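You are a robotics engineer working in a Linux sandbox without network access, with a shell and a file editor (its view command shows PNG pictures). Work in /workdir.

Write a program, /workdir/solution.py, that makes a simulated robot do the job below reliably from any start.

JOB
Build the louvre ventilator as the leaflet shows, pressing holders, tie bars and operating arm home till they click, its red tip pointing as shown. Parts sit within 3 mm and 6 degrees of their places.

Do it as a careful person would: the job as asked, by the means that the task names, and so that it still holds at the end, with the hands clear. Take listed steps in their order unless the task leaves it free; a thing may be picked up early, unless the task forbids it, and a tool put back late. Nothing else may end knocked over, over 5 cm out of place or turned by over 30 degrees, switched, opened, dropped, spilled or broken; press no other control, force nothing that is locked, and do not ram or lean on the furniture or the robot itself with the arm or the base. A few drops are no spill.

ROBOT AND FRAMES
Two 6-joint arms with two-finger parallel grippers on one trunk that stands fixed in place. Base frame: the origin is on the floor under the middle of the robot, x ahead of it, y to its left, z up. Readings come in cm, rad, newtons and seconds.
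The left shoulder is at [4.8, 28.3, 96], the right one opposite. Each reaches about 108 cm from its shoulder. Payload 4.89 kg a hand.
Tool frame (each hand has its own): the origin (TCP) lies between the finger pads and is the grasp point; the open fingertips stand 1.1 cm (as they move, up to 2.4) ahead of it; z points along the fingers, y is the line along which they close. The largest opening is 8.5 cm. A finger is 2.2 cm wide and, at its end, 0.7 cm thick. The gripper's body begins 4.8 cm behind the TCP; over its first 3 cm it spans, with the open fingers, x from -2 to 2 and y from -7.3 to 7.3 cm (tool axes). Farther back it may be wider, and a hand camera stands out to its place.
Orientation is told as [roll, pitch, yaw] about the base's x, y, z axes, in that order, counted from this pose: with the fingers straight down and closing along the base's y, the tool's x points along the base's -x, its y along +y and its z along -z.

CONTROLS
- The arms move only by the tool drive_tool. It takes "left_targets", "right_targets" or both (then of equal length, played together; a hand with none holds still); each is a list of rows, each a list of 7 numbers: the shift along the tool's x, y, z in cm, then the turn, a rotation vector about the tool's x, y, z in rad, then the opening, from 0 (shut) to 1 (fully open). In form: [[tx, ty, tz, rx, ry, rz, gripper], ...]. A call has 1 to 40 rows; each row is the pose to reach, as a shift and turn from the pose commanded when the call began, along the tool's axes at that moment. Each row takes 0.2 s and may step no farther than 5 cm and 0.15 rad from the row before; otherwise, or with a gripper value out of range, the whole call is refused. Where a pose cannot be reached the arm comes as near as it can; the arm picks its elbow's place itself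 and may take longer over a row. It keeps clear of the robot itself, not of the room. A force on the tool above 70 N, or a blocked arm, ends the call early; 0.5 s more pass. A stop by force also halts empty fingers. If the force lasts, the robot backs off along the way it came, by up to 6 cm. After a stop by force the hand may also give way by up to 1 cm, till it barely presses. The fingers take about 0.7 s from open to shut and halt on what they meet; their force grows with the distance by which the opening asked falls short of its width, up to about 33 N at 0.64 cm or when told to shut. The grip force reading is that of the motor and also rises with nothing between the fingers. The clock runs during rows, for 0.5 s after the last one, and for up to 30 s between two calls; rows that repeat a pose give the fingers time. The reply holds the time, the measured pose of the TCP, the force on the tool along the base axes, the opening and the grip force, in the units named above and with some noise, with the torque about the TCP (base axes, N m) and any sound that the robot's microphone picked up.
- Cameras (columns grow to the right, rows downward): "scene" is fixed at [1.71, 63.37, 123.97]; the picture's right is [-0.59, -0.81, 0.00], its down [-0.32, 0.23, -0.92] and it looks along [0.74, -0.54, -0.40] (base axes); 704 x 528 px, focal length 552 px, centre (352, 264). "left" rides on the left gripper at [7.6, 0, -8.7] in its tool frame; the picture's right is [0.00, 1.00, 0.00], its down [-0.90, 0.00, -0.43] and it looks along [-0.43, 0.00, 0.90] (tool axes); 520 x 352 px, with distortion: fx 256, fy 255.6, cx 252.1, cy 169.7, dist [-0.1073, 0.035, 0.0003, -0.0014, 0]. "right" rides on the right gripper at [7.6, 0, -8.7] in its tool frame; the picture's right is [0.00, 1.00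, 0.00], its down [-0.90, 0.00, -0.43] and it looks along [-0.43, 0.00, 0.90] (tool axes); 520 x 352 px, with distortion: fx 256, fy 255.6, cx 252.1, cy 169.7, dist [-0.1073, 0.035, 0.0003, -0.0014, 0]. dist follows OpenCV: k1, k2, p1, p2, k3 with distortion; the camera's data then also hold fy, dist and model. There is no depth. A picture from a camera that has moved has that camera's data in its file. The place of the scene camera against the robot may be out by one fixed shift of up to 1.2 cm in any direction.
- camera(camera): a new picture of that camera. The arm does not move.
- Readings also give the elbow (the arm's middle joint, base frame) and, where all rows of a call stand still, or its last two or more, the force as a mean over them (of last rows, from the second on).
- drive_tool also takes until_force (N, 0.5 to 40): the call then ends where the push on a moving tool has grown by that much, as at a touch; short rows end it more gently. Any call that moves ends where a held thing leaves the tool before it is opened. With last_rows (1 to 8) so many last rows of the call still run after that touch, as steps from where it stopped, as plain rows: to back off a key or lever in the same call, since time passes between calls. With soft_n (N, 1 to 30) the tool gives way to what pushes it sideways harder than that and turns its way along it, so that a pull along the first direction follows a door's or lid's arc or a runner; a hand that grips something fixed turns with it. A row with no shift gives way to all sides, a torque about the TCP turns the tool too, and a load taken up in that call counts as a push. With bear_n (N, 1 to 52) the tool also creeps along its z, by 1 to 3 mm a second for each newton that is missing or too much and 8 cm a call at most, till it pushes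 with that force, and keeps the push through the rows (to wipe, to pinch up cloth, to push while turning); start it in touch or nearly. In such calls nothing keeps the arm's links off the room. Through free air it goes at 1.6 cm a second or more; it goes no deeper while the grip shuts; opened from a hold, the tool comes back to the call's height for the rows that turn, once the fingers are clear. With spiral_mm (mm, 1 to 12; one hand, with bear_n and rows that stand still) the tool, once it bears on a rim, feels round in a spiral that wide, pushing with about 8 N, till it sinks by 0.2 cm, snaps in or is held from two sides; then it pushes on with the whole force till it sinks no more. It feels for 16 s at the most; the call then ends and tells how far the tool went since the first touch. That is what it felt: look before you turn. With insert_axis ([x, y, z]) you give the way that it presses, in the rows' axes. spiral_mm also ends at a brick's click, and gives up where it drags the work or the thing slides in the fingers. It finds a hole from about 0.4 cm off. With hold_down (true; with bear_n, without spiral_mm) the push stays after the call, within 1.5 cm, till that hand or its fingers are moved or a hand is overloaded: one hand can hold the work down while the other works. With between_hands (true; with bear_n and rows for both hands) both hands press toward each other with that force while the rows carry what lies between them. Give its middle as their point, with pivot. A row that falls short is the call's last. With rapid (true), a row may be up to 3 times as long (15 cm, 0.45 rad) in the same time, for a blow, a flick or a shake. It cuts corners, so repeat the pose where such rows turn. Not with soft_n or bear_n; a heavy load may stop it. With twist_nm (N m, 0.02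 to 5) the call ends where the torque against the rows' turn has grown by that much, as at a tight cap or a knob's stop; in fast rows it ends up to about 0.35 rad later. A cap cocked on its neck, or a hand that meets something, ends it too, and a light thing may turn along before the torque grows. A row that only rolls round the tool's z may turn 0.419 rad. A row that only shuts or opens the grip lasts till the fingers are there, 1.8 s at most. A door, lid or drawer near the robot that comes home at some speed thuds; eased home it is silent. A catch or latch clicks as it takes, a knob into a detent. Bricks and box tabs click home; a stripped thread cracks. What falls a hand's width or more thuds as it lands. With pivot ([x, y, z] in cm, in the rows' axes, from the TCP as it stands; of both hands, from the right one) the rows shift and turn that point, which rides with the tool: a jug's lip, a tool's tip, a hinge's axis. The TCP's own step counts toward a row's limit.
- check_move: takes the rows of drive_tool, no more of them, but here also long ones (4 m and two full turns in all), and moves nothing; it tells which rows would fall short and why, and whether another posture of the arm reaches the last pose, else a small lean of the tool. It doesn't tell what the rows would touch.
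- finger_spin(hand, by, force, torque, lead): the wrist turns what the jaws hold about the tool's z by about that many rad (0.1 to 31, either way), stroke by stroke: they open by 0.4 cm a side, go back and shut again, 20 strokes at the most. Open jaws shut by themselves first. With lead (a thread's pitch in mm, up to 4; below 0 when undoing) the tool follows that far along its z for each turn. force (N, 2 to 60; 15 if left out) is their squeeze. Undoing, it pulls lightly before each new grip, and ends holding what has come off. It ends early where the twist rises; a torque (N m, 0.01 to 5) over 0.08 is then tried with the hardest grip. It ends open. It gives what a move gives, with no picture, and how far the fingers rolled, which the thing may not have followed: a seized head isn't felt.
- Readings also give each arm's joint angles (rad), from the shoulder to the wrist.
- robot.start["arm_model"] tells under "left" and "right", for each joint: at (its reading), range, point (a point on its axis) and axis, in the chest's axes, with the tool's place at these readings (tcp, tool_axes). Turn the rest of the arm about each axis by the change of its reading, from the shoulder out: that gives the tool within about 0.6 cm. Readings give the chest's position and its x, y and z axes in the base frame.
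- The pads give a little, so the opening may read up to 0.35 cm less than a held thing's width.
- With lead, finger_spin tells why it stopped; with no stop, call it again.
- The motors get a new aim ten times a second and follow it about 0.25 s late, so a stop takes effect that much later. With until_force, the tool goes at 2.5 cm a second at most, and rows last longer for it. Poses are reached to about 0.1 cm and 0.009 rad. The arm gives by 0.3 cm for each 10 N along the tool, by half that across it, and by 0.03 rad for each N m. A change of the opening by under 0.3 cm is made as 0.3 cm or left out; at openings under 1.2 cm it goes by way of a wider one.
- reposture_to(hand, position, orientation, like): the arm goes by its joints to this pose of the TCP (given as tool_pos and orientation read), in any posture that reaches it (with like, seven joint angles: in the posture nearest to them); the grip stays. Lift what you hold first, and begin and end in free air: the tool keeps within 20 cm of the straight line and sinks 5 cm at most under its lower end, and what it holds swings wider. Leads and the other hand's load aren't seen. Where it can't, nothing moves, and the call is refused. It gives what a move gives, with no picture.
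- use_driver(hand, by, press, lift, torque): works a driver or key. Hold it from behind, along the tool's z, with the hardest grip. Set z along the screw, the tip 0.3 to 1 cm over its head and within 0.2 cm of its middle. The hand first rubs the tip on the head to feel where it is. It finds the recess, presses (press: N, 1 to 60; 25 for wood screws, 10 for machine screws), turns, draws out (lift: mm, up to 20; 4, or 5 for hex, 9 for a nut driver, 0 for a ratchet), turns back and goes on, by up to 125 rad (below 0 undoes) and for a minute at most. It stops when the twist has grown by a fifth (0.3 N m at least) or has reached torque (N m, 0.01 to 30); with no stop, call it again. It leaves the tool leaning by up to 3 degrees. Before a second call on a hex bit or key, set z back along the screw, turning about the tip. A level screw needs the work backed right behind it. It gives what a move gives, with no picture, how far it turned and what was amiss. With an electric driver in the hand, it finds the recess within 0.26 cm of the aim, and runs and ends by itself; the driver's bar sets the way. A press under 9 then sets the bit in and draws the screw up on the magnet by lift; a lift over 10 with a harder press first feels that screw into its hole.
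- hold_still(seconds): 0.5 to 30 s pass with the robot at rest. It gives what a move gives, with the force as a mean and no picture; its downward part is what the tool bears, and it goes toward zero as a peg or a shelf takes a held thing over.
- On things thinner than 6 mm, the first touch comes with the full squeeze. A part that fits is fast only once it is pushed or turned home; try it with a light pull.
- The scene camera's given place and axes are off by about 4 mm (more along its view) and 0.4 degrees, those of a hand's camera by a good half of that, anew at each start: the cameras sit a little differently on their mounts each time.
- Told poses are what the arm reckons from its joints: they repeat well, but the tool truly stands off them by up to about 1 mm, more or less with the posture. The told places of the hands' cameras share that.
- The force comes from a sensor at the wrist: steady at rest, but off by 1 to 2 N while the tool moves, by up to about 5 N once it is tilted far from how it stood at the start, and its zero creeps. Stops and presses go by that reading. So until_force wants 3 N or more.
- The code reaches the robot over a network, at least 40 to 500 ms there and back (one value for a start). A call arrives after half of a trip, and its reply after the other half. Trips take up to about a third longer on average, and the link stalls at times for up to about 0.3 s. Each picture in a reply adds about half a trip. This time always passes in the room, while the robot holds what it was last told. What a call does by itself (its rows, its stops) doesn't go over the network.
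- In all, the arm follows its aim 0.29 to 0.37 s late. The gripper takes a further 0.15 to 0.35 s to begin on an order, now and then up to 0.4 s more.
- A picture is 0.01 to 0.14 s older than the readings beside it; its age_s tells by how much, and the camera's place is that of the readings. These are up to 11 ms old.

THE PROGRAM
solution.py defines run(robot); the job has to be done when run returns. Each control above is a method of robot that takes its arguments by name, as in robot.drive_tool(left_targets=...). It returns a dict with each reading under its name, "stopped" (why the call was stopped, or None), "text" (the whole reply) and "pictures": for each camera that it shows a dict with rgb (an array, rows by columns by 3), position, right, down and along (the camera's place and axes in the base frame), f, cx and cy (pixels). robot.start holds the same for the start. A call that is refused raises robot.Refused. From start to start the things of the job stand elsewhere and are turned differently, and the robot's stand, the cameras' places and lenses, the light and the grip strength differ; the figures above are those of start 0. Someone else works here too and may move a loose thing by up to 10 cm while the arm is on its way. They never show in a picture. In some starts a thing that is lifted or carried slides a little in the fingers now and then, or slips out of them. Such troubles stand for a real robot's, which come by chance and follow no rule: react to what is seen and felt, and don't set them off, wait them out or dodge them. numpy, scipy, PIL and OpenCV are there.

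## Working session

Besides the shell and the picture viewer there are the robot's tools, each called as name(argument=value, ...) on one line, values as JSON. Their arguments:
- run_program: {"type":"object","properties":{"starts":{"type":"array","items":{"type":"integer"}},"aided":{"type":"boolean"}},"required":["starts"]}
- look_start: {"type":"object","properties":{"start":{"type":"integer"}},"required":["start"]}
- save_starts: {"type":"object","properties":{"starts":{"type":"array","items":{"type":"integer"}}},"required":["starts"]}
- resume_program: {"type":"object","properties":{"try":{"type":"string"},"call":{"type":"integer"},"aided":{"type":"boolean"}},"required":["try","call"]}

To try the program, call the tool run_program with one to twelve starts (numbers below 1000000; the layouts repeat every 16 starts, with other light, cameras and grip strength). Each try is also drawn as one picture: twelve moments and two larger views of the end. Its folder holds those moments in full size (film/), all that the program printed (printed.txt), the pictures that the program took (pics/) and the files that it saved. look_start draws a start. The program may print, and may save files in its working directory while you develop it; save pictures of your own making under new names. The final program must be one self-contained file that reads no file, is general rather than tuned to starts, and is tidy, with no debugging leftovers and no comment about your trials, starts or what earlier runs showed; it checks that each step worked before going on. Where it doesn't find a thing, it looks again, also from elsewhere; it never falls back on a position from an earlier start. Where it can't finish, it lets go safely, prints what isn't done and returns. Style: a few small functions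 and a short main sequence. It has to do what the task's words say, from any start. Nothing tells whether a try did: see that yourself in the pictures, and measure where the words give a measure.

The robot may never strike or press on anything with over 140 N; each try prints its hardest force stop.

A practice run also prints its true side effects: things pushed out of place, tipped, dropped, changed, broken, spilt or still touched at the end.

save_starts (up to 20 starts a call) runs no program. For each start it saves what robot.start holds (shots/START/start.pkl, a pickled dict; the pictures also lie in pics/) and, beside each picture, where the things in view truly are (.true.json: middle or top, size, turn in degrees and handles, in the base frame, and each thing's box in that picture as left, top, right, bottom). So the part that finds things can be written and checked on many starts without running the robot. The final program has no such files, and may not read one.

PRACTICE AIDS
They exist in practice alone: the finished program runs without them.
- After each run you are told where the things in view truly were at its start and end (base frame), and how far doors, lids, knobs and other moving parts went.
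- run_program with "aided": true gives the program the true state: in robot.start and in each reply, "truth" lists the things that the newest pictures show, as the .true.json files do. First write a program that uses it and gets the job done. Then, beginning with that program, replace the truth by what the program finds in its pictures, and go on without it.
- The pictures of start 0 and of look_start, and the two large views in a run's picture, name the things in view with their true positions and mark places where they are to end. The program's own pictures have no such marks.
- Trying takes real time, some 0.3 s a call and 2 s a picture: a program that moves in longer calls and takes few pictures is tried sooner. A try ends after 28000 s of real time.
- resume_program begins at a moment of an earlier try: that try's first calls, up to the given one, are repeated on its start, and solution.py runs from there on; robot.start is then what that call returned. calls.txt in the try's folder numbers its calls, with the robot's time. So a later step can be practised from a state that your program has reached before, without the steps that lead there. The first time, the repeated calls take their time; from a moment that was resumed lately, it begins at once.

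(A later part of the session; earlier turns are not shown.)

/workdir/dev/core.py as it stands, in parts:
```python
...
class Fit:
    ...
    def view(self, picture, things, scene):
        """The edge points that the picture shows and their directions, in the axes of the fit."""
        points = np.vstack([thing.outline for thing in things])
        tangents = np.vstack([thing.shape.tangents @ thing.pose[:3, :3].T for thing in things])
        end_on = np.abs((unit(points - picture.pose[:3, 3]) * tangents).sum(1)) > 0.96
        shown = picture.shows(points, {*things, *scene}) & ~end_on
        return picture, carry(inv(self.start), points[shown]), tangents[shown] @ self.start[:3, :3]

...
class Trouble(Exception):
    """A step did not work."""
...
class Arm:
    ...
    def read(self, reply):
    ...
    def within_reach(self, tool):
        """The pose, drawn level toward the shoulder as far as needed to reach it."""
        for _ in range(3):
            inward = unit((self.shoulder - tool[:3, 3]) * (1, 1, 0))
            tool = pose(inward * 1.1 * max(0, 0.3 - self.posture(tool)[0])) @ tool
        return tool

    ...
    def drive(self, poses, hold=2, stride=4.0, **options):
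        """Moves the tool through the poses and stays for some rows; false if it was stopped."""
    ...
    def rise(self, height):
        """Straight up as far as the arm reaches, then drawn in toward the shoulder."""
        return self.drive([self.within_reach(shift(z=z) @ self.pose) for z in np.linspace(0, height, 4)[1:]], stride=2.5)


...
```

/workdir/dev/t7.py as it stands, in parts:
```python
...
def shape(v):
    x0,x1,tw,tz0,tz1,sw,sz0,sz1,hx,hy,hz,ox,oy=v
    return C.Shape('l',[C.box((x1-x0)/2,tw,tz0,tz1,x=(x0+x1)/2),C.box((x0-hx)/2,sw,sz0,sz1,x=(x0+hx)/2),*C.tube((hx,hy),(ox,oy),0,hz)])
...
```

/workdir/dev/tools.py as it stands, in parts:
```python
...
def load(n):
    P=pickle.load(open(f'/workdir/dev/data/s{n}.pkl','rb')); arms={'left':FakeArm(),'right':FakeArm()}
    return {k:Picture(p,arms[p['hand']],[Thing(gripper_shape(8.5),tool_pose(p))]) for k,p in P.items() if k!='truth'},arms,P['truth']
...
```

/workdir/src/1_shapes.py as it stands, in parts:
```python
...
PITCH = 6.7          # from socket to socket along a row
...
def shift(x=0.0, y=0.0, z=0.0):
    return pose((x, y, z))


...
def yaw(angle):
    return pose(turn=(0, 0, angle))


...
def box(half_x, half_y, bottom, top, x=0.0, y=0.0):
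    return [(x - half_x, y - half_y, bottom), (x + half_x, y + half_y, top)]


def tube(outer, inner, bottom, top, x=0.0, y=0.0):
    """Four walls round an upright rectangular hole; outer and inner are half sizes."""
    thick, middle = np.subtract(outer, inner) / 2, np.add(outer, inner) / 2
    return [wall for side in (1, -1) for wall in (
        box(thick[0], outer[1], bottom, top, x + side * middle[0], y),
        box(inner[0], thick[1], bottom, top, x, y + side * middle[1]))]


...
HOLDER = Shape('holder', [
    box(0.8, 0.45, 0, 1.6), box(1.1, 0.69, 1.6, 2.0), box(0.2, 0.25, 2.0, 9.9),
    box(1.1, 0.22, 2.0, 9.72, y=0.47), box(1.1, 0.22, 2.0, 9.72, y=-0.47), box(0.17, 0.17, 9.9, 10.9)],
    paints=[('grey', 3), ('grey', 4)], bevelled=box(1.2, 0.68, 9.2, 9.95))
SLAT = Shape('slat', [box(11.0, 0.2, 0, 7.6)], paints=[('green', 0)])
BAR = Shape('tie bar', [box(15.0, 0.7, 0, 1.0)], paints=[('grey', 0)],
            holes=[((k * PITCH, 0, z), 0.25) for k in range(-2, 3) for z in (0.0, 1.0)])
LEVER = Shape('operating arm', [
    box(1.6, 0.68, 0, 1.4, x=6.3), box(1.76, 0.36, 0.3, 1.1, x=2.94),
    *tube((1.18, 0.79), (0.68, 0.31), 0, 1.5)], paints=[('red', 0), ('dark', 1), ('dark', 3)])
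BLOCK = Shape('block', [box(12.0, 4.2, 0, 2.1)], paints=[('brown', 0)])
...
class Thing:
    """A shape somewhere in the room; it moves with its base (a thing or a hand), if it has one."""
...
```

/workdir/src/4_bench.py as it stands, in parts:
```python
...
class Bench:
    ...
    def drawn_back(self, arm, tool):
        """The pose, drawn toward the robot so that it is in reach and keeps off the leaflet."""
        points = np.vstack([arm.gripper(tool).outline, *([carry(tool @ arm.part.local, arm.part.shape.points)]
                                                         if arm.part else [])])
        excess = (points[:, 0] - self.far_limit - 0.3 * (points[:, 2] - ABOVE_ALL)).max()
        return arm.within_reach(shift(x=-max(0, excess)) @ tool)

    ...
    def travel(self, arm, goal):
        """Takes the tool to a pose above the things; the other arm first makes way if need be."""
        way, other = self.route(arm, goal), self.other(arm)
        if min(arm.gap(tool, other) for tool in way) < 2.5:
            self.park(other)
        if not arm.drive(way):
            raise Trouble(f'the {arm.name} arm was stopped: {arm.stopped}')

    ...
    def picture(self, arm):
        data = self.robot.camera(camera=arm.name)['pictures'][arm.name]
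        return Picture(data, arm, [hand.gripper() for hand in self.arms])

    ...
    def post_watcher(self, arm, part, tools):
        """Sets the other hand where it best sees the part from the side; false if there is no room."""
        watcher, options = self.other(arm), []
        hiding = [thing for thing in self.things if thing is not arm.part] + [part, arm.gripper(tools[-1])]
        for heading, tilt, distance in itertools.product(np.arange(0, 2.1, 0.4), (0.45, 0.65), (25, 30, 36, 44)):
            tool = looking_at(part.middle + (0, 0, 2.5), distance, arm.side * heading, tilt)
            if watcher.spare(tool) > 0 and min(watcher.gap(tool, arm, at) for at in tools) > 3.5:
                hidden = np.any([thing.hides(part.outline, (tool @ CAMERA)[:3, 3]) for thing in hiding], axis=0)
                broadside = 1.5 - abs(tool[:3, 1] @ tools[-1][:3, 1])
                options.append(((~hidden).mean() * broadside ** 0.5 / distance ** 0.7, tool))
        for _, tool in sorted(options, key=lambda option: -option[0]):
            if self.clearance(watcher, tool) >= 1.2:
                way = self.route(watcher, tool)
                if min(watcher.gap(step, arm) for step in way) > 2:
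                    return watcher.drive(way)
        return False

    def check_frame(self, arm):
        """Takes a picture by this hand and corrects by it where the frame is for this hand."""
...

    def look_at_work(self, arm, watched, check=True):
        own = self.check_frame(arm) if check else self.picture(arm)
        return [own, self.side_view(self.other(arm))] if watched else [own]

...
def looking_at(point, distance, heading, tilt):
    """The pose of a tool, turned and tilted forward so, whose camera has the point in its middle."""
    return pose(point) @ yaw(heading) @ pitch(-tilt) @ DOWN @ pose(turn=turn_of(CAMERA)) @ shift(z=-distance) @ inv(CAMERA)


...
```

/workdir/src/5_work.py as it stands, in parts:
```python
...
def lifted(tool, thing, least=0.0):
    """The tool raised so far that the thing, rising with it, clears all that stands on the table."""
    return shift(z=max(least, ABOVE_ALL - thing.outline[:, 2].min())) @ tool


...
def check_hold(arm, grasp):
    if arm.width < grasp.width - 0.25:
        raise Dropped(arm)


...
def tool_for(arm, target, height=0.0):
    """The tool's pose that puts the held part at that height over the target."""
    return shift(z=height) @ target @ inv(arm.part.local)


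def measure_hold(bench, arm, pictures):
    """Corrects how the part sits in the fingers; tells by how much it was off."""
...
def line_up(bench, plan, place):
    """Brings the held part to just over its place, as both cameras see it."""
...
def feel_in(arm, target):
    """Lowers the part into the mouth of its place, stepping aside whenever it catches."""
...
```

```bash
cd /workdir && cat src/5_work.py; cat dev/build.sh dev/tail.py
```

```text
# ---------------------------------------------------------------- taking parts

Grasp = collections.namedtuple('Grasp', 'cost hold width lean')
Plan = collections.namedtuple('Plan', 'arm part grasp flip')


def grasp(cost, point, width, heading, tilt, lean=0.0):
    """A way to hold a part: the tool's pose in the part's axes, and a lean while closing on it."""
    return Grasp(cost, pose(point) @ yaw(heading) @ pitch(-np.radians(tilt)) @ DOWN, width, np.radians(lean))


def low_grasp(cost, x, width, heading, tilt, lean=0.0, above=0.14):
    """A grasp of a flat part, with the fingertips so far above what it lies on."""
    tip = pitch(-np.radians(tilt))[[0, 2], :3] @ (0, 0, -fingertip(width))
    height = above - tip[1] + 1.1 * abs(np.sin(np.radians(tilt))) + 1.4 * abs(np.sin(np.radians(lean)))
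    return grasp(cost, (x - 0.55 * tip[0] * np.cos(heading), 0, height), width, heading, tilt, lean)


HALF_TURNS = (0.0, np.pi)
GRASPS = {
    HOLDER: [grasp(cost, (0, 0, 8.9), 1.38, heading, tilt)
             for heading in HALF_TURNS for tilt, cost in ((28, 0), (36, 0.8), (20, 1.2), (44, 2.5))],
    SLAT: [grasp(0.35 * abs(x) + abs(tilt) / 15, (x, 0, 6.6), 0.4, heading, tilt)
           for heading in HALF_TURNS for x in (0, -2, 2, -4, 4, -6, 6) for tilt in (0, 10, 20, -15, -30, -40)],
    BAR: [low_grasp(0.3 * abs(x) + (tilt / 25) ** 2 + 0.3 * abs(lean), x, 1.4, heading, tilt, lean)
          for heading in HALF_TURNS for x in PITCH * np.array((-0.5, 0.5, -1.5, 1.5))
          for tilt in (0, 12, 24, -12, -24, -36, -45) for lean in (0, -12, 12)],
    LEVER: [low_grasp((tilt / 10) ** 2, 0, 1.58, heading, tilt, above=0.55) for heading in HALF_TURNS for tilt in (0, 12, -12)],
}
SLACK = 1.15         # how much wider than the part the fingers open to take it
EASE = 0.7           # and to let it go


def closing_pose(part, grasp):
    """Where the tool is when it closes on the part."""
    foot = shift(grasp.hold[0, 3], 0, 0.5)
    return part.pose @ (foot @ roll(grasp.lean) @ inv(foot) if grasp.lean else np.eye(4)) @ grasp.hold


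def lifted(tool, thing, least=0.0):
    """The tool raised so far that the thing, rising with it, clears all that stands on the table."""
    return shift(z=max(least, ABOVE_ALL - thing.outline[:, 2].min())) @ tool


def choose(bench, parts, target):
    """The easiest choice of arm, part and grasp that can both take the part and set it at the target."""
    shape, options = parts[0].shape, []
    for arm, grasp, flip in itertools.product(bench.arms, GRASPS[shape], HALF_TURNS[:1 + (shape is not LEVER)]):
        placed = Thing(shape, target @ yaw(flip))
        end = placed.pose @ grasp.hold
        spare_at_end = min(arm.spare(end), arm.spare(lifted(end, placed, 3.0)))
        for part in parts if spare_at_end > 0 else ():
            start = closing_pose(part, grasp)
            spare = min(spare_at_end, arm.spare(start), arm.spare(lifted(start, part)))
            cost = grasp.cost + 0.4 * max(0, 5 - spare) + 0.03 * norm(start[:3, 3] - arm.shoulder)
            cost += 0.3 * norm(turn_of(end @ inv(DOWN)))
            if spare > 0:
                options.append((cost, Plan(arm, part, grasp, flip), start, end, placed))
    for _, plan, start, end, placed in sorted(options, key=lambda option: option[0]):
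        width, others = plan.grasp.width, [thing for thing in bench.things if thing is not plan.part]
        if (bench.clearance(plan.arm, shift(z=0.4) @ start, width + SLACK, others) > 0.42
                and bench.clearance(plan.arm, shift(z=0.6 * (shape is LEVER)) @ end, width + EASE, others) > 0.1):
            return plan
    return None


def take(bench, plan):
    """Looks at the part once more, closes on it and lifts it clear."""
    arm, part, grasp, _ = plan
    start = closing_pose(part, grasp)
    pictures = [bench.picture_from(arm, lifted(start, arm.gripper(start, 0), 4.0))]
    stand = part.base if part.base and part.base.shape in (BLOCK, RACK) else None
    if stand and not bench.confirm(stand, pictures, members=bench.members(stand)):
        raise Moved(stand)
    if not bench.confirm(part, pictures, (0.3, 0.3, 0, 0, 0, 0.02) if stand else (0.8, 0.8, 0, 0, 0, 0.08)):
        raise Moved(part)
    start = closing_pose(part, grasp)
    arm.opening = grasp.width + SLACK
    arm.drive([shift(z=arm.pose[2, 3] - start[2, 3]) @ start], hold=4)
    if not arm.drive([shift(z=0.5) @ start], until_force=9):
        arm.rise(12)
        raise Moved(stand or part)
    arm.settle(start, tolerance=0.08, tries=3)
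    miss = inv(arm.pose) @ start
    arm.set_opening(0)
    if abs(arm.width - grasp.width) > 0.3:
        release(arm, grasp.width)
        raise Moved(stand or part)
    upright = lifted(arm.pose @ inv(miss) @ inv(start) @ part.pose @ grasp.hold, part)
    arm.part = part
    part.put(arm.pose @ pose(miss[:3, 3] * (1, 0, 1), turn_of(miss) * (0, 1, 0)) @ inv(grasp.hold), arm)
    arm.drive([shift(z=3) @ arm.pose, arm.within_reach(upright)], stride=2.5)
    check_hold(arm, grasp)


def check_hold(arm, grasp):
    if arm.width < grasp.width - 0.25:
        raise Dropped(arm)


def release(arm, width):
    """Opens the fingers a little and takes the hand straight up, above all things."""
    arm.part = None
    arm.set_opening(width + EASE)
    arm.rise(max(3.5, ABOVE_ALL + 0.5 - arm.gripper().outline[:, 2].min()))


# ---------------------------------------------------------------- fitting parts

# entry: how far above its seat a part first meets it; steps: the depths past that at which it
# is felt whether it has caught; touch: the force that tells so; pressed: where to press it home.
Joint = collections.namedtuple('Joint', 'entry steps touch pressed')
JOINTS = {
    HOLDER: Joint(1.6, (0.3, 0.7), 2.6, [(0, 0, 9.9)]),
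    SLAT: Joint(7.9, (0.1, 0.3, 0.55, 0.9), 1.7, []),
    BAR: Joint(1.1, (0.2, 0.5), 2.6, [(PITCH * k, 0, 1.0) for k in (0.5, -0.5, 1.5, -1.5)]),
    LEVER: Joint(1.2, (0.25, 0.6), 2.6, [(0, 0, 1.5)]),
}
OUTWARD_LEAN = 0.005     # the holders lean apart by a hair, which lets the slats in more easily


class Place:
    """Where a part belongs, in the frame's axes; holders are the places that it rests in."""

    def __init__(self, name, shape, local, holders=()):
        self.name, self.shape, self.local, self.holders = name, shape, local, holders
        self.part = None

    def target(self, frame):
        """The place as the frame lies now, lined up with the tops of its holders."""
        if not self.holders or not all(holder.part for holder in self.holders):
            return frame.pose @ self.local
        tops = [carry(inv(frame.pose @ self.local) @ holder.part.pose, (0, 0, 10.4)) for holder in self.holders]
        along, across, _ = np.transpose(tops)
        slope = np.polyfit(along, across, 1)[0]
        return frame.pose @ self.local @ pose((along.mean(), across.mean(), 0), (0, 0, slope))


def leaflet():
    """The places in the leaflet's order."""
    holders = [Place(f'holder {k + 1}', HOLDER, shift(x, y, 0.6) @ pitch(np.sign(x) * OUTWARD_LEAN))
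               for k, (x, y) in enumerate(SOCKETS)]
    rows = holders[:5], holders[5:]
    slats = [Place(f'slat {k + 1}', SLAT, shift(0, SOCKETS[k][1], 2.6), pair) for k, pair in enumerate(zip(*rows))]
    bars = [Place(f'{name} tie bar', BAR, shift(x, 0, 10.5) @ yaw(np.pi / 2), row)
            for name, x, row in zip(('far', 'near'), (ROW, -ROW), rows)]
    return [*holders, *slats, *bars, Place('operating arm', LEVER, shift(*TAB, 3.6))]


def tool_for(arm, target, height=0.0):
    """The tool's pose that puts the held part at that height over the target."""
    return shift(z=height) @ target @ inv(arm.part.local)


def measure_hold(bench, arm, pictures):
    """Corrects how the part sits in the fingers; tells by how much it was off."""
    part, before = arm.part, arm.part.outline
    axes = pose(arm.pose[:3, 3], turn_of(part.pose))
    twist = 0.006 * (part.shape in (SLAT, BAR))
    kept = Fit(part, pictures, bench.things, (0.4 * (part.shape is not HOLDER), 0.15, 0.3, 0, 0.03, twist), axes=axes)
    slid = Fit(part, pictures, bench.things, (1.6, 0.15, 1.6, 0, 0.2, twist), axes=axes)
    fit = slid if slid.support > kept.support + 0.05 else kept
    if fit.support < 0.42:
        raise Trouble(f'cannot see how the {part.shape.name} sits in the fingers')
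    part.put(fit.pose, arm)
    return norm(part.outline - before, axis=1).max()


def line_up(bench, plan, place):
    """Brings the held part to just over its place, as both cameras see it."""
    arm, part, grasp, flip = plan
    height = JOINTS[part.shape].entry + (1.5 if part.shape in (HOLDER, LEVER) else 2.2)

    def target():
        return place.target(bench.frame) @ yaw(flip)

    aside = shift(-4.5, 0, 2) if part.shape is BAR else np.eye(4)
    bench.travel(arm, arm.within_reach(aside @ lifted(tool_for(arm, target()), Thing(part.shape, target()), height)))
    check_hold(arm, grasp)
    bench.check_frame(arm)
    watched = bench.post_watcher(arm, Thing(part.shape, shift(z=height) @ target()),
                                 [arm.pose, tool_for(arm, target()), tool_for(arm, target(), height)])
    for _ in range(4):
        if not arm.drive([tool_for(arm, target(), height)], until_force=6):
            arm.rise(1.5)
        check_hold(arm, grasp)
        if measure_hold(bench, arm, bench.look_at_work(arm, watched, part.shape is not BAR)) < 0.35 and not arm.stopped:
            return target(), watched
    raise Trouble(f'the {part.shape.name} does not come to rest over its place')


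def feel_in(arm, target):
    """Lowers the part into the mouth of its place, stepping aside whenever it catches."""
    joint, shape = JOINTS[arm.part.shape], arm.part.shape
    ends = carry(arm.part.local, [shape.low.min(0), shape.high.max(0)])
    ring = [(radius * np.cos(angle), radius * np.sin(angle)) for radius in (0.1, 0.2)
            for angle in np.pi / 2 * np.array((0, 2, 1, 3, 0.5, 2.5, 1.5, 3.5))]
    offset = np.zeros(2)
    for attempt in range(12):
        goal = shift(*offset) @ target
        arm.settle(tool_for(arm, goal, joint.entry + 0.35), ends, 0.1, 3)
        rest = arm.load
        for depth in joint.steps:
            arm.drive([tool_for(arm, goal, joint.entry - depth)], stride=0.25)
            push = arm.load - rest
            sunk = joint.entry - (arm.part.pose[2, 3] - goal[2, 3])
            if push[2] > joint.touch and (sunk < 0.28 or shape is SLAT) or shape is SLAT and abs(push[4]) > 0.18:
                break
        else:
            return goal, rest
        arm.drive([shift(z=0.9) @ arm.pose])
        caught_at = -100 * push[4] / max(push[2], 1) + arm.pose[0, 3] - goal[0, 3]
        offset = offset - (0.07 * np.sign(caught_at), 0) if shape is SLAT else np.array(ring[attempt])
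    raise Trouble(f'the {shape.name} does not go in')


def push_down(arm, goal, rest, limit, lowest):
    """Pushes straight down in small steps until a click, the force limit or the lowest height."""
    clicks = arm.clicks
    while arm.clicks == clicks and arm.load[2] - rest[2] < limit and arm.pose[2, 3] > lowest:
        level = shift(z=arm.pose[2, 3] - goal[2, 3]) @ goal
        if not arm.drive([shift(z=-0.35) @ between(arm.pose, level, 0.7)], stride=0.2):
            break
    if not arm.stopped:
        arm.drive([shift(z=max(0, arm.load[2] - rest[2] - 2) / 18) @ arm.pose])
    return arm.clicks > clicks


def slide_down(arm, goal, rest):
    """Lowers a slat down its channels until it stands on their floor."""
    for height in (5.8, 4.4, 3.0, 1.6, 0.5, 0.2, 0.0, -0.2):
        arm.drive([tool_for(arm, goal, height)], stride=0.5)
        if arm.load[2] - rest[2] > (1.5 if height < 0.3 else 9):
            break
    if arm.part.pose[2, 3] - goal[2, 3] > 0.45:
        arm.rise(9 - height)
        raise Trouble('the slat jams in its holders')


def press_home(bench, arm, part, tool):
    """Presses the part down with the shut fingers, holding the hand as it did when placing it."""
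    shut = arm.gripper(pose(turn=turn_of(tool)), 0).outline
    tips = shut[shut[:, 2] < shut[:, 2].min() + 0.1].mean(0)
    for spot in JOINTS[part.shape].pressed:
        goal = pose(carry(part.pose, spot) - tips, turn_of(tool))
        if arm.spare(goal) < 0:
            continue
        arm.opening = 1.3
        arm.drive([shift(z=arm.pose[2, 3] - goal[2, 3]) @ goal], hold=6)
        arm.drive([shift(z=0.5) @ goal], until_force=6)
        arm.set_opening(0)
        clicked = push_down(arm, goal, arm.load, 52, goal[2, 3] - 1.2)
        release(arm, 0.5)
        if clicked:
            return True
    return False


def is_seated(bench, part, place, pictures):
    """Measures where the released part is; true if that is its place."""
    spread = {HOLDER: (0, 0, 0, 0.04, 0.04, 0), SLAT: (0.3, 0.2, 1.0, 0, 0.04, 0),
              BAR: (0.3, 0.3, 1.0, 0, 0.05, 0.01), LEVER: (0.2, 0.2, 1.0, 0, 0.06, 0.08)}[part.shape]
    fit = Fit(part, pictures, bench.things, spread, axes=part.pose)
    if fit.weakest < SURE[part.shape] - 0.12:
        raise Moved(part)
    part.put(fit.pose, bench.frame)
    return abs(part.pose[2, 3] - place.target(bench.frame)[2, 3]) < 0.22


def install(bench, plan, place):
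    """Fits the held part, lets go, and checks that it is home."""
    arm, part, grasp, flip = plan
    target, watched = line_up(bench, plan, place)
    goal, rest = feel_in(arm, target)
    tool = tool_for(arm, goal)
    if part.shape is SLAT:
        slide_down(arm, goal, rest)
    fast = part.shape is SLAT or part.shape is not LEVER and push_down(arm, tool, rest, 28, tool[2, 3] - 0.6)
    part.put(target, bench.frame)
    release(arm, grasp.width)
    for _ in range(3):
        arm.set_opening(FULL_OPENING)
        if is_seated(bench, part, place, bench.look_at_work(arm, watched)) and fast:
            place.part = part
            return
        fast = press_home(bench, arm, part, tool) or fast
    raise Trouble(f'the {place.name} is not home')


# ---------------------------------------------------------------- the job

class Dropped(Trouble):
    """The part has left the fingers."""

    def __init__(self, arm):
        super().__init__(f'the {arm.part.shape.name} slipped out of the fingers')
        self.arm = arm


def loose_parts(bench, places, shape):
    return [thing for thing in bench.things if thing.shape is shape and all(thing is not place.part for place in places)]


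def fill(bench, places, place):
    for _ in range(4):
        try:
            plan = choose(bench, loose_parts(bench, places, place.shape), place.target(bench.frame))
            if plan is None:
                raise Trouble(f'no way to bring a {place.shape.name} to its place')
            take(bench, plan)
            return install(bench, plan, place)
        except Dropped as dropped:
            part, dropped.arm.part = dropped.arm.part, None
            part.put(part.pose, None)
            bench.things.remove(part)
            dropped.arm.rise(8)
            bench.look_for(part, near=part.middle)
        except Moved as moved:
            if moved.thing.shape not in (BLOCK, RACK, BAR, LEVER) or moved.thing.base:
                raise
            bench.look_for(moved.thing, near=moved.thing.middle)
    raise Trouble(f'the {place.name} could not be fitted')


def run(robot):
    bench, places = Bench(robot), leaflet()
    try:
        bench.survey()
        for place in places:
            fill(bench, places, place)
    except Trouble as trouble:
        print(f'Stopped: {trouble}. Not done:', ', '.join(place.name for place in places if not place.part))
    for arm in bench.arms:
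        bench.park(arm)
#!/bin/bash
# build.sh [dev [try call [stop]] | final]
cd /workdir; cat src/[0-9]_*.py > dev/core.py; cat dev/core.py dev/tail.py > dev/traced.py
[ "$1" = dev ] && cp dev/traced.py solution.py
[ -n "$2" ] && [ "$2" != - ] && sed -i "s/^_RESUME = None.*/_RESUME = ('$2', $3)/" solution.py
[ -n "$4" ] && sed -i "s/^_STOP = None.*/_STOP = $4/" solution.py
[ "$1" = final ] && cp dev/core.py solution.py
true


# ================================================================ DEV TAIL
import pickle as _pickle, time as _time, traceback as _tb
np.set_printoptions(precision=2, suppress=True, linewidth=200)
_LOG = []
_STATE = {'n': 0, 'truth': None, 't': 0}
_HOOKS = []


def _log(*a):
    _LOG.append(f"[{_STATE['n']}] " + ' '.join(str(x) for x in a))


def _p6(T):
    h = np.arctan2(T[1, 0], T[0, 0])
    return np.r_[T[:3, 3], np.degrees(turn_of(T @ yaw(-h))[:2]), np.degrees(h)].round(2)


class _Recorder:
    def __init__(s, robot):
        s.robot, s.start, s.Refused, s.rec = robot, robot.start, robot.Refused, []

    def __getattr__(s, name):
        def call(**kw):
            r = getattr(s.robot, name)(**kw)
            _STATE['n'] += 1
            _STATE['t'] = r.get('t', _STATE['t'])
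            if r.get('truth'):
                _STATE['truth'] = r['truth']
            lite = dict(r)
            lite['pictures'] = {k: {a: b for a, b in v.items() if a != 'rgb'} for k, v in (r.get('pictures') or {}).items()}
            s.rec.append((name, kw, lite))
            if name != 'camera':
                for line in r['text'].splitlines():
                    if line.startswith('heard') or 'reach' in line or 'short' in line:
                        _log('   TEXT', line[:200])
            return r
        return call


def _wrap(owner, name, after):
    plain = getattr(owner, name) if not isinstance(owner, dict) else owner[name]

    def wrapped(*a, **k):
        t0 = _time.process_time()
        try:
            r = plain(*a, **k)
        except Trouble as e:
            _log('!!', name, type(e).__name__, e)
            raise
        after(r, _time.process_time() - t0, *a, **k)
        return r
    if isinstance(owner, dict):
        owner[name] = wrapped
    else:
        setattr(owner, name, wrapped)


_fit_init = Fit.__init__


def _fit(self, thing, pictures, scene, spread, members=(), axes=None):
    before = thing.pose
    _fit_init(self, thing, pictures, scene, spread, members, axes)
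    tr = ''
    if _STATE['truth'] and thing.shape in (HOLDER, SLAT, BAR):
        mid = carry(self.pose, (0, 0, {HOLDER: 5.5, SLAT: 3.8, BAR: 0.5}[thing.shape]))
        near = [x for x in _STATE['truth'] if norm(x['centre'] - mid) < 2.2 and x['name'].endswith(thing.shape.name)]
        tr = near and f"ERR {(mid - near[0]['centre']).round(2)} {near[0]['tilt']}" or ''
    _log('   fit', thing.shape.name, f'p{len(self.views)}/{len(pictures)} n{self.count} s{self.support:.2f} w{self.weakest:.2f}',
         _p6(self.pose), 'd', np.r_[self.pose[:3, 3] - before[:3, 3], np.degrees(turn_of(self.pose @ inv(before)))].round(2), tr)
    for hook in _HOOKS:
        hook(self, thing, pictures, scene, members)


Fit.__init__ = _fit


def _drove(r, dt, arm, poses, *a, **k):
    _log('  drive', arm.name[0], _p6(arm.pose @ inv(DOWN)), 'miss', (arm.pose[:3, 3] - poses[-1][:3, 3]).round(2), 'F', arm.load[:3].round(1), arm.load[3:].round(2),
         f'w {arm.width:.2f}', arm.stopped or '')


_wrap(Arm, 'drive', _drove)
_G = globals()
_wrap(_G, 'choose', lambda r, dt, *a, **k: _log('choose', r and (r.arm.name, _p6(r.part.pose), 'hold', _p6(r.grasp.hold @ inv(DOWN)), round(r.flip, 1)), f'{dt:.1f}s'))
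for _n in ('take', 'line_up', 'feel_in', 'push_down', 'slide_down', 'press_home', 'is_seated', 'measure_hold', 'calibrate'):
    if _n in _G:
        _wrap(_G, _n, lambda r, dt, *a, _n=_n, **k: _log(' ' + _n, r if isinstance(r, (bool, float, np.bool_)) else '', f'{dt:.1f}s'))
_wrap(_G, 'fill', lambda r, dt, bench, places, place: _log('FILLED', place.name, _p6(place.part.pose), f"t {_STATE['t']:.0f}"))
_wrap(Bench, 'locate', lambda r, dt, bench, thing, *a, **k: _log(' locate', thing.shape.name, r, _p6(thing.pose), f'{dt:.1f}s'))
_wrap(Bench, 'post_watcher', lambda r, dt, *a, **k: _log(' watcher', r, f'{dt:.1f}s'))
_SHAPES = {s.name: s for s in (FRAME, HOLDER, SLAT, BAR, LEVER, BLOCK, RACK)}


def _dump(bench, places):
    ix = lambda t: None if t is None else bench.things.index(t)
    return dict(things=[(t.shape.name, t.local, ix(t.base)) for t in bench.things], frame=ix(bench.frame),
                mounts=[a.mount for a in bench.arms], parts=[ix(p.part) for p in places], far=bench.far_limit)


def _restore(bench, places, d):
    bench.things = [Thing(_SHAPES[n], T) for n, T, _ in d['things']]
    for t, (_, _, b) in zip(bench.things, d['things']):
        t.base = None if b is None else bench.things[b]
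    bench.frame, bench.far_limit = bench.things[d['frame']], d['far']
    for a, m in zip(bench.arms, d['mounts']):
        a.mount, a.opening = m, min(a.width, 8.5)
    for p, k in zip(places, d['parts']):
        p.part = None if k is None else bench.things[k]


_DUMPS = {}
_RESUME = None  # RESUME
_STOP = None  # STOP
_plain_fill, _plain_leaflet, _plain_survey = fill, leaflet, Bench.survey


def leaflet():
    _STATE['places'] = _plain_leaflet()
    return _STATE['places']


def fill(bench, places, place):
    if place.part or _STOP is not None and places.index(place) >= _STOP:
        return
    _DUMPS[_STATE['n']] = _dump(bench, places)
    _plain_fill(bench, places, place)


def _survey(bench):
    if _RESUME is None:
        return _plain_survey(bench)
    _STATE['n'] = _RESUME[1]
    _restore(bench, _STATE['places'], _pickle.load(open(f'/workdir/runs/{_RESUME[0]}/states.pkl', 'rb'))[_RESUME[1]])


Bench.survey = _survey
_run = run


def run(robot):
    rec = _Recorder(robot)
    t0 = _time.time()
    try:
        _run(rec)
    except Exception:
        _log(_tb.format_exc())
        print(_tb.format_exc()[-700:])
    finally:
        print(f"calls {_STATE['n']} t {_STATE['t']:.0f} real {_time.time() - t0:.0f} cpu {_time.process_time():.0f}")
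        open('trace.txt', 'w').write('\n'.join(_LOG) + '\n')
        if type(robot).__name__ != 'Replay':
            start = dict(robot.start)
            start.pop('pictures', None)
            _pickle.dump((start, rec.rec), open('record.pkl', 'wb'))
            _pickle.dump(_DUMPS, open('states.pkl', 'wb'))
```

```bash
cd /workdir && cat dev/t7.py dev/replay.py dev/tools.py dev/mock.py dev/tr.sh; ls runs/019_start1 runs/019_start1/pics | head -60; ls dev/data
```

```text
from grab import *
import core as C
from show import montage
np.set_printoptions(precision=2,suppress=True,linewidth=150)
D=[d for d in pickle.load(open('data/fits019.pkl','rb')) if d['thing'][0]=='operating arm']
sets=[]
t,pics,scene,_=thaw(C,D[0]); sets.append((D[0]['pose'],pics,scene,(.2,.2,0,0,0,.02)))
t,pics,scene,_=thaw(C,D[1]); sets.append((D[1]['pose'],pics[:1],scene,(.3,.1,.2,0,.02,.01)))
# the in-hand picture from higher up
got=[]
m=replay('019',lambda m,fit,thing,pictures,scene,members: got.append((pictures[0],[x.pose for x in scene if x.shape.name=='operating arm'][0])) if m._STATE['n']==562 else None,stop=563)
sets.append((got[0][1],[got[0][0]],[],(.3,.1,.2,0,.02,.01)))
import tools
for n in (1,3,7,9,13):
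    P,arms,truth=tools.load(n); S=[p for k,p in P.items() if k[0]=='r' and k[1] in 'AD']
    T=pickle.load(open(f'data/lay{n}.pkl','rb'))[3]
    for p in S[:1]: sets.append((T,[p],[],(.6,.6,0,0,0,.05)))
names='x0 x1 tw tz0 tz1 sw sz0 sz1 hx hy hz ox oy'.split()
v=np.array([4.7,7.9,.68,0,1.4,.36,.3,1.1,1.18,.79,1.5,.68,.31])
def shape(v):
    x0,x1,tw,tz0,tz1,sw,sz0,sz1,hx,hy,hz,ox,oy=v
    return C.Shape('l',[C.box((x1-x0)/2,tw,tz0,tz1,x=(x0+x1)/2),C.box((x0-hx)/2,sw,sz0,sz1,x=(x0+hx)/2),*C.tube((hx,hy),(ox,oy),0,hz)])
def score(v,keep=False):
    sh=shape(v); out=[]
    for k,(T,pics,scene,sp) in enumerate(sets):
        f=C.Fit(C.Thing(sh,T),pics,[],sp,axes=T); out.append(f.support)
        if keep: sets[k]=(f.pose,pics,scene,sp)
    return np.array(out)
w=np.array([3,2,3,1,1,1,1,1.])
print(score(v,True))
for rnd in range(3):
    for k in range(len(v)):
        if names[k] in ('hy',): continue
        ds=np.array([-.12,-.06,0,.06,.12])/(1+rnd*.7); sc=[score(v+np.eye(len(v))[k]*d)@w for d in ds]; v[k]+=ds[np.argmax(sc)]
    print(dict(zip(names,v.round(2).tolist())),score(v,True))
ims=[]
for T,pics,scene,sp in sets[:3]:
    t=C.Thing(shape(v),T); ims.append(draw(pics[0],[t],[],5,t.middle,(45,85)))
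montage(ims,3,1,'/workdir/view/a.png')
"""replay.py TRY: runs the try's own solution.py (or traced.py) against its recorded replies"""
import pickle,glob,sys,os,re,cv2,numpy as np,importlib.util
class Done(BaseException): pass
class Replay:
    replay=True
    class Refused(Exception): pass
    def __init__(s,folder,stop=None):
        s.start,s.rec=pickle.load(open(folder+'/record.pkl','rb')); s.k=0; s.stop=stop
        s.files=[f for f in sorted(glob.glob(folder+'/pics/*.png'),key=lambda f:int(os.path.basename(f).split('_')[0])) if not os.path.basename(f).startswith('000')]
        n=sum(r[0]=='camera' for r in s.rec); s.files=s.files[len(s.files)-n:]; s.p=0
    def __getattr__(s,name):
        def call(**kw):
            if s.k>=len(s.rec) or s.k==s.stop: raise Done
            n,k,r=s.rec[s.k]; s.k+=1
            if n!=name: print('DESYNC',s.k,n,name); raise Done
            r=dict(r)
            if name=='camera':
                r['pictures']={c:dict(v,rgb=cv2.imread(s.files[s.p])[...,::-1].copy()) for c,v in r['pictures'].items()}; s.p+=1
            return r
        return call
def folder(name): return glob.glob(f'/workdir/runs/{name}*')[-1]
def module(path):
    spec=importlib.util.spec_from_file_location('sol',path); m=importlib.util.module_from_spec(spec); spec.loader.exec_module(m); return m
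def replay(name,hook=None,own=True,stop=None,prepare=None):
    f=folder(name); m=module(f+'/solution.py' if own else '/workdir/dev/traced.py')
    if not own: m._RESUME=module(f+'/solution.py')._RESUME
    if hook: m._HOOKS.append(lambda *a: hook(m,*a))
    if prepare: prepare(m)
    os.chdir('/tmp')
    try: m.run(Replay(f,None if stop is None else stop-(m._RESUME[1] if getattr(m,"_RESUME",0) else 0)))
    except Done: pass
    return m
def draw(pic,things,scene=(),scale=2,around=None,half=(110,80)):
    rgb=pic.rgb*(170/np.percentile(pic.rgb,92))
    im=cv2.resize(np.clip(rgb,0,255).astype(np.uint8),None,fx=scale,fy=scale,interpolation=cv2.INTER_CUBIC)
    for t in things:
        X=t.outline; v=pic.shows(X,{*things,*scene})
        for a in pic.project(X[v]): cv2.circle(im,tuple(np.round((a+.5)*scale-.5).astype(int).tolist()),1,(0,255,0),-1)
    if around is not None:
        c=np.clip(pic.project(np.array([around]))[0],half,(520-half[0],352-half[1])).astype(int)
        im=im[(c[1]-half[1])*scale:(c[1]+half[1])*scale,(c[0]-half[0])*scale:(c[0]+half[0])*scale]
    return im[::-1,::-1].copy()
if __name__=='__main__':
    # replay.py TRY shape call[,call..] [scale]: draws the last fit of that shape at these calls
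    from show import montage
    calls=list(map(int,sys.argv[3].split(','))); scale=int(sys.argv[4]) if len(sys.argv)>4 else 3; ims={}
    def hook(m,fit,thing,pictures,scene,members):
        if m._STATE['n'] in calls and thing.shape.name.startswith(sys.argv[2]):
            old=thing.local; thing.put(fit.pose,thing.base)
            ims[m._STATE['n']]=[draw(p,[thing,*members],scene,scale,thing.middle if scale>1 else None,(330//scale,240//scale)) for p in pictures][:4]
            thing.local=old
    replay(sys.argv[1],hook,stop=max(calls))
    montage([i for v in ims.values() for i in v],2,1,'/workdir/view/a.png')
import pickle,time,sys,numpy as np,cv2
import core as C
from core import *
from show import montage
np.set_printoptions(precision=3,suppress=True,linewidth=160)
class FakeArm:
    def __init__(s): s.mount=np.eye(4)
def tool_pose(p):
    T=np.eye(4);T[:3,:3]=p['tool_R'];T[:3,3]=p['tool_p'];return T
def load(n):
    P=pickle.load(open(f'/workdir/dev/data/s{n}.pkl','rb')); arms={'left':FakeArm(),'right':FakeArm()}
    return {k:Picture(p,arms[p['hand']],[Thing(gripper_shape(8.5),tool_pose(p))]) for k,p in P.items() if k!='truth'},arms,P['truth']
def draw(pic,things,scene=(),scale=2,crop=None,gain=None,mask=False):
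    rgb=pic.rgb*(gain or 150/np.percentile(pic.rgb,85))
    im=cv2.resize(np.clip(rgb,0,255).astype(np.uint8),None,fx=scale,fy=scale,interpolation=cv2.INTER_CUBIC)
    for t in things:
        X=t.outline; v=pic.shows(X,{*things,*scene}) if t not in pic.grippers else (X-pic.pose[:3,3])@pic.pose[:3,2]>2
        for a in pic.project(X[v]): cv2.circle(im,tuple(np.round((a+.5)*scale-.5).astype(int).tolist()),1,(0,255,0) if t not in pic.grippers else (255,255,0),-1)
    if crop is not None: im=im[max(0,crop[1])*scale:crop[3]*scale,max(0,crop[0])*scale:crop[2]*scale]
    return im[::-1,::-1].copy()
def xyy(T): return np.array([*T[:3,3],np.degrees(np.arctan2(T[1,0],T[0,0]))]).round(2).tolist()
def masked(pic):
    u,v=np.meshgrid(np.arange(0,520,2),np.arange(0,352,2)); uv=np.stack([u,v],-1).reshape(-1,1,2).astype(float)
    K=np.array([[pic.focal[0],0,pic.centre[0]],[0,pic.focal[1],pic.centre[1]],[0,0,1]])
    n=cv2.undistortPoints(uv,K,pic.lens).reshape(-1,2); X=carry(pic.pose,np.c_[n,np.ones(len(n))]*40)
    m=~pic.shows(X).reshape(u.shape).repeat(2,0).repeat(2,1)
    im=np.clip(pic.rgb*2.0,0,255); im[m]=im[m]*0.7+(70,0,70); return im.astype(np.uint8)[::-1,::-1]
def calibrated(n):
    P,arms,truth=load(n)
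    S=[p for k,p in P.items() if k[1] in 'ABCD']
    frame=Thing(FRAME,np.eye(4)); T=search(frame,[],S,WORK_AREA,np.eye(4),1)[0][1]
    frame.put(T@yaw(np.pi*(T[0,0]<0)),None)
    for h in 'lr':
        V=[p for k,p in P.items() if k[0]==h and k[1] in 'kCD']; calibrate(V[0].arm,frame,V,[])
    return P,S,frame,truth
"""planning check without the robot: true layouts from the survey pictures, kinematic moves only"""
from tools import *
class Mock:
    def __init__(s): s.start=pickle.load(open('/workdir/shots/0/start.pkl','rb'))
def layout(n):
    import os
    f=f'/workdir/dev/data/lay{n}.pkl'
    b=Bench(Mock())
    block, rack = Thing(BLOCK, np.eye(4)), Thing(RACK, np.eye(4))
    stock = [(b.frame,[]),(block, [Thing(HOLDER, shift(5.0 * k, 2.3 * side, 0.5), block) for k in range(-2, 3) for side in (1, -1)]),
             (rack, [Thing(SLAT, shift(0, 4.0 * k, 0.8), rack) for k in range(-2, 3)]),*((Thing(shape, np.eye(4)), []) for shape in (LEVER, BAR, BAR))]
    if not os.path.exists(f):
        P,arms,truth=load(n); S=[p for k,p in P.items() if k[1] in 'ABCD']
        for t,m in stock:
            b.things+=m; ok=b.locate(t,S)
            if t is b.frame:
                t.put(t.pose@yaw(np.pi*(t.pose[0,0]<0)),None)
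                for h in 'lr':
                    V=[p for k,p in P.items() if k[0]==h and k[1] in 'k']; calibrate(V[0].arm,t,V,[])
            if not ok: print('NOT FOUND',t.shape.name)
        pickle.dump([t.pose for t,m in stock],open(f,'wb'))
    b.things=[]
    for (t,m),T in zip(stock,pickle.load(open(f,'rb'))): t.put(T,None); b.things+=[t,*m]
    b.far_limit=b.frame.middle[0]+19
    for a in b.arms: a.pose=a.parking; a.width=8.5
    return b
def describe(plan):
    h=plan.grasp.hold; tilt=np.degrees(np.arcsin(-h[2,0]))
    return f"{plan.arm.name[0]}{tilt:.0f}"+(f"x{h[0,3]:.0f}" if abs(h[0,3])>.9 else '')+(f"L{np.degrees(plan.grasp.lean):.0f}" if plan.grasp.lean else '')
if __name__=='__main__':
  for n in map(int,sys.argv[1:]):
    b=layout(n); places=leaflet(); out=[]; t0=time.time()
    for pl in places:
        parts=loose_parts(b,places,pl.shape); T=pl.target(b.frame); plan=choose(b,parts,T)
        if plan is None: out.append('NONE'); part=parts[0]; part.put(T,b.frame)
        else: out.append(describe(plan)); part=plan.part; part.put(T@yaw(plan.flip),b.frame)
        pl.part=part
    print(n,xyy(b.frame.pose)[:2],' '.join(out),f'{time.time()-t0:.0f}s')
#!/bin/bash
# tr.sh TRY from to [grep pattern]
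d=$(ls -d /workdir/runs/$1* | tail -1)
awk -v a=$2 -v b=$3 '{n=substr($1,2)+0; if ($1 !~ /^\[/ || (n>=a && n<=b)) print}' $d/trace.txt | sed 's/  */ /g; s/\[ /[/g; s/ \]/]/g; s/; the commanded pose is now the measured one//; s/(the readings are from after the stop)//' | grep -E "${4:-.}" | cut -c1-${5:-200}
runs/019_start1:
calls.txt
film
film.png
pics
printed.txt
record.pkl
solution.py
states.pkl
trace.txt

runs/019_start1/pics:
524_right.json
524_right.png
527_right.json
527_right.png
535_right.json
535_right.png
537_right.json
537_right.png
539_right.json
539_right.png
541_right.json
541_right.png
552_right.json
552_right.png
555_right.json
555_right.png
556_left.json
556_left.png
571_right.json
571_right.png
572_left.json
572_left.png
576_right.json
576_right.png
586_right.json
586_right.png
589_right.json
589_right.png
590_left.json
590_left.png
606_right.json
606_right.png
607_left.json
607_left.png
610_right.json
610_right.png
617_right.json
617_right.png
621_right.json
621_right.png
622_left.json
622_left.png
fits015.pkl
fits019.pkl
lay1.pkl
lay13.pkl
lay15.pkl
lay3.pkl
lay6.pkl
lay7.pkl
lay9.pkl
s1.pkl
s13.pkl
s15.pkl
s3.pkl
s6.pkl
s7.pkl
s9.pkl
```

View /workdir/start0/pics/000_scene.png

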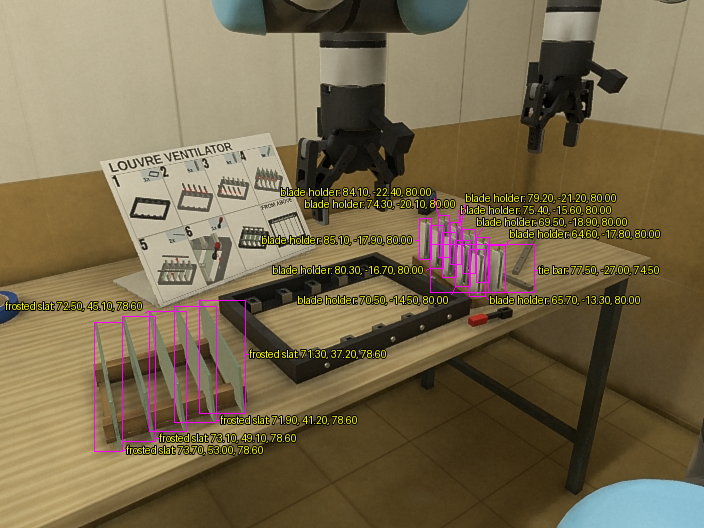

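```bash
cd /workdir/dev && sed -i "s#open(f'data/lay#open(f'/workdir/dev/data/lay#" t7.py && ./build.sh && timeout 550 python3 t7.py
```

```text
calls 563 t 1124 real 5 cpu 7
[0.635 0.357 0.38  0.812 0.8   0.766 0.793 0.732]
{'x0': 4.58, 'x1': 7.9, 'tw': 0.74, 'tz0': 0.06, 'tz1': 1.4, 'sw': 0.42, 'sz0': 0.42, 'sz1': 1.22, 'hx': 1.18, 'hy': 0.79, 'hz': 1.56, 'ox': 0.62, 'oy': 0.31} [0.763 0.584 0.516 0.853 0.85  0.795 0.801 0.758]
{'x0': 4.62, 'x1': 7.9, 'tw': 0.78, 'tz0': 0.1, 'tz1': 1.4, 'sw': 0.42, 'sz0': 0.49, 'sz1': 1.22, 'hx': 1.18, 'hy': 0.79, 'hz': 1.56, 'ox': 0.66, 'oy': 0.31} [0.772 0.574 0.586 0.86  0.846 0.798 0.812 0.758]
{'x0': 4.62, 'x1': 7.93, 'tw': 0.78, 'tz0': 0.1, 'tz1': 1.4, 'sw': 0.42, 'sz0': 0.49, 'sz1': 1.22, 'hx': 1.18, 'hy': 0.79, 'hz': 1.56, 'ox': 0.66, 'oy': 0.31} [0.774 0.581 0.591 0.858 0.85  0.804 0.806 0.757]
```

View /workdir/view/a.png

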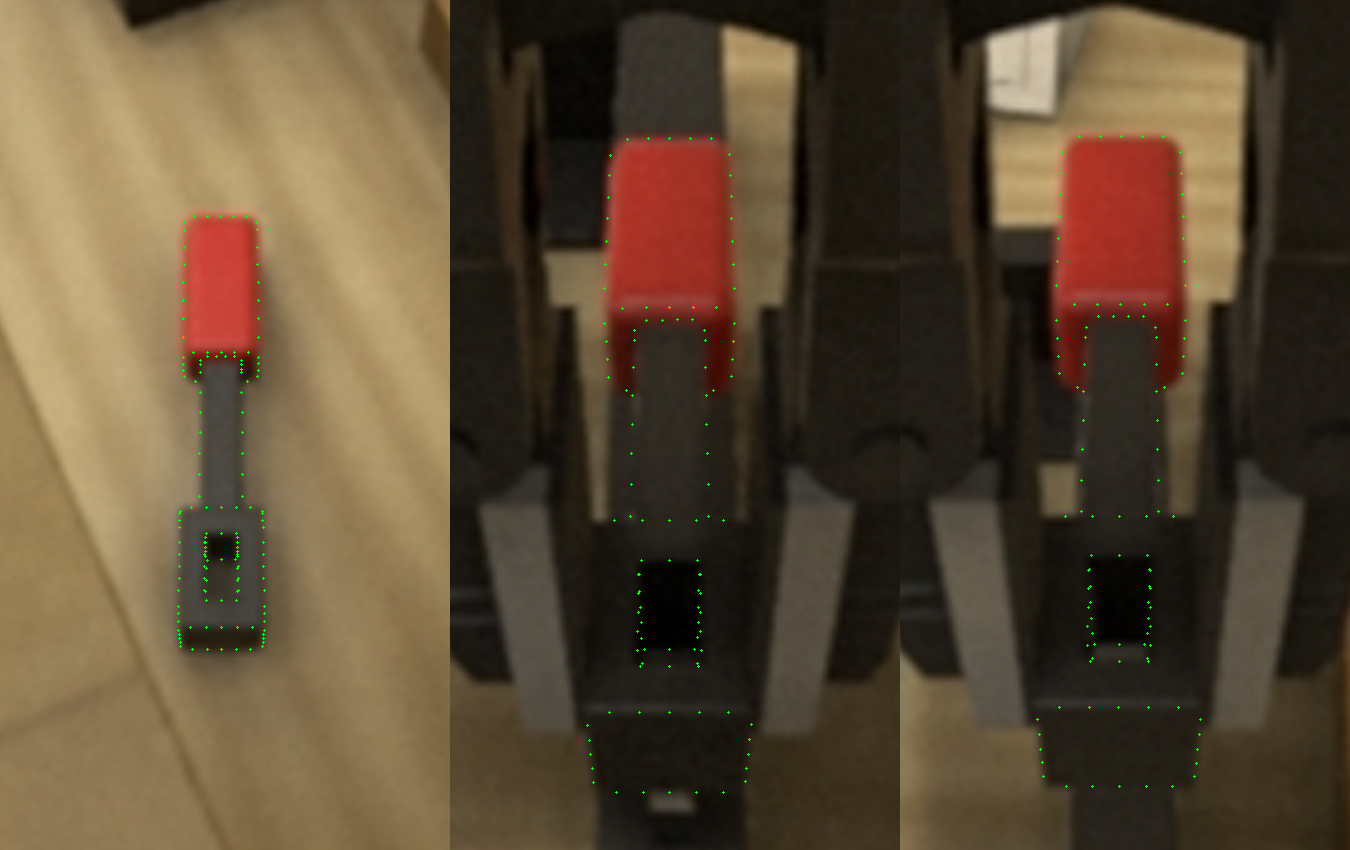

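```bash
cd /workdir && python3 - <<'EOF'
import re
p='src/1_shapes.py'; s=open(p).read()
s=s.replace("""    box(1.6, 0.68, 0, 1.4, x=6.3), box(1.76, 0.36, 0.3, 1.1, x=2.94),
    *tube((1.18, 0.79), (0.68, 0.31), 0, 1.5)]""","""    box(1.65, 0.77, 0.08, 1.42, x=6.27), box(1.72, 0.42, 0.45, 1.22, x=2.9),
    *tube((1.18, 0.79), (0.66, 0.31), 0, 1.55)]""")
open(p,'w').write(s)

p='src/5_work.py'; s=open(p).read()
a=s.index("# entry: how far above"); b=s.index("OUTWARD_LEAN")
s=s[:a]+'''# view: where, from its seat, the held part is looked at; entry: how far above its seat it first
# meets it; steps: the depths past that at which it is felt whether it has caught; touch: the force
# that tells so; pressed: where to press it home.
Joint = collections.namedtuple('Joint', 'view entry steps touch pressed')
JOINTS = {
    HOLDER: Joint(shift(z=3.1), 1.6, (0.3, 0.7), 2.6, [(0, 0, 9.9)]),
    SLAT: Joint(shift(z=10.4), 7.9, (0.1, 0.3, 0.55, 0.9), 1.7, []),
    BAR: Joint(shift(-4.5, 0, 4.5), 1.1, (0.2, 0.5), 2.6, [(PITCH * k, 0, 1.0) for k in (0.5, -0.5, 1.5, -1.5)]),
    LEVER: Joint(shift(0, -3, 9.5), 1.2, (0.25, 0.6), 2.6, [(0, 0, 1.55)]),
}
'''+s[b:]
a=s.index("def line_up("); b=s.index("def feel_in(")
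s=s[:a]+'''def line_up(bench, plan, place):
    """Brings the held part to just over its place, as both cameras see it."""
    arm, part, grasp, flip = plan
    joint = JOINTS[part.shape]

    def target():
        return place.target(bench.frame) @ yaw(flip)

    def on_view():
        return Thing(part.shape, joint.view @ target())

    bench.travel(arm, arm.within_reach(lifted(tool_for(arm, on_view().pose), on_view())))
    check_hold(arm, grasp)
    bench.check_frame(arm)
    watched = bench.post_watcher(arm, on_view(), [arm.pose, tool_for(arm, target()), tool_for(arm, on_view().pose)])
    for _ in range(4):
        if not arm.drive([tool_for(arm, on_view().pose)], until_force=6):
            arm.rise(1.5)
        check_hold(arm, grasp)
        if measure_hold(bench, arm, bench.look_at_work(arm, watched)) < 0.35 and not arm.stopped:
            way = [tool_for(arm, target(), height) for height in (joint.view[2, 3], joint.entry + 1.0)]
            if arm.drive(way, hold=0, until_force=6):
                return target(), watched
            arm.rise(1.5)
    raise Trouble(f'the {part.shape.name} does not come to rest over its place')


'''+s[b:]
open(p,'w').write(s)

p='src/4_bench.py'; s=open(p).read()
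s=s.replace("np.arange(0, 2.1, 0.4), (0.45, 0.65)","np.arange(0, 1.7, 0.4), (0.45, 0.65)")
s=s.replace("""            tool = looking_at(part.middle + (0, 0, 2.5), distance, arm.side * heading, tilt)
""","""            tool = self.drawn_back(watcher, looking_at(part.middle + (0, 0, 2.5), distance, arm.side * heading, tilt))
""")
s=s.replace("""    def look_at_work(self, arm, watched, check=True):
        own = self.check_frame(arm) if check else self.picture(arm)
""","""    def look_at_work(self, arm, watched):
        own = self.check_frame(arm)
""")
open(p,'w').write(s)
EOF
python3 -c "
import pickle; print(list(pickle.load(open('/workdir/runs/019_start1/states.pkl','rb'))))"; tail -5 runs/019_start1/calls.txt | cut -c1-200; grep -n FILLED runs/019_start1/trace.txt
```

```text
[472, 519, 552]
566 1130.6 s camera
567 1131.0 s camera
568 1135.6 s drive_tool
569 1138.3 s drive_tool
570 1142.8 s drive_tool
65:[519] FILLED far tie bar [ 88.26   5.03  84.48   0.12  -0.   -90.06] t 1025
110:[552] FILLED near tie bar [ 65.75   5.07  84.46   0.1    0.   -89.81] t 1092
```

```bash
cd /workdir && dev/build.sh dev 019_start1 552 && grep -n "^_RESUME" solution.py
```

```text
1298:_RESUME = ('019_start1', 552)
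```

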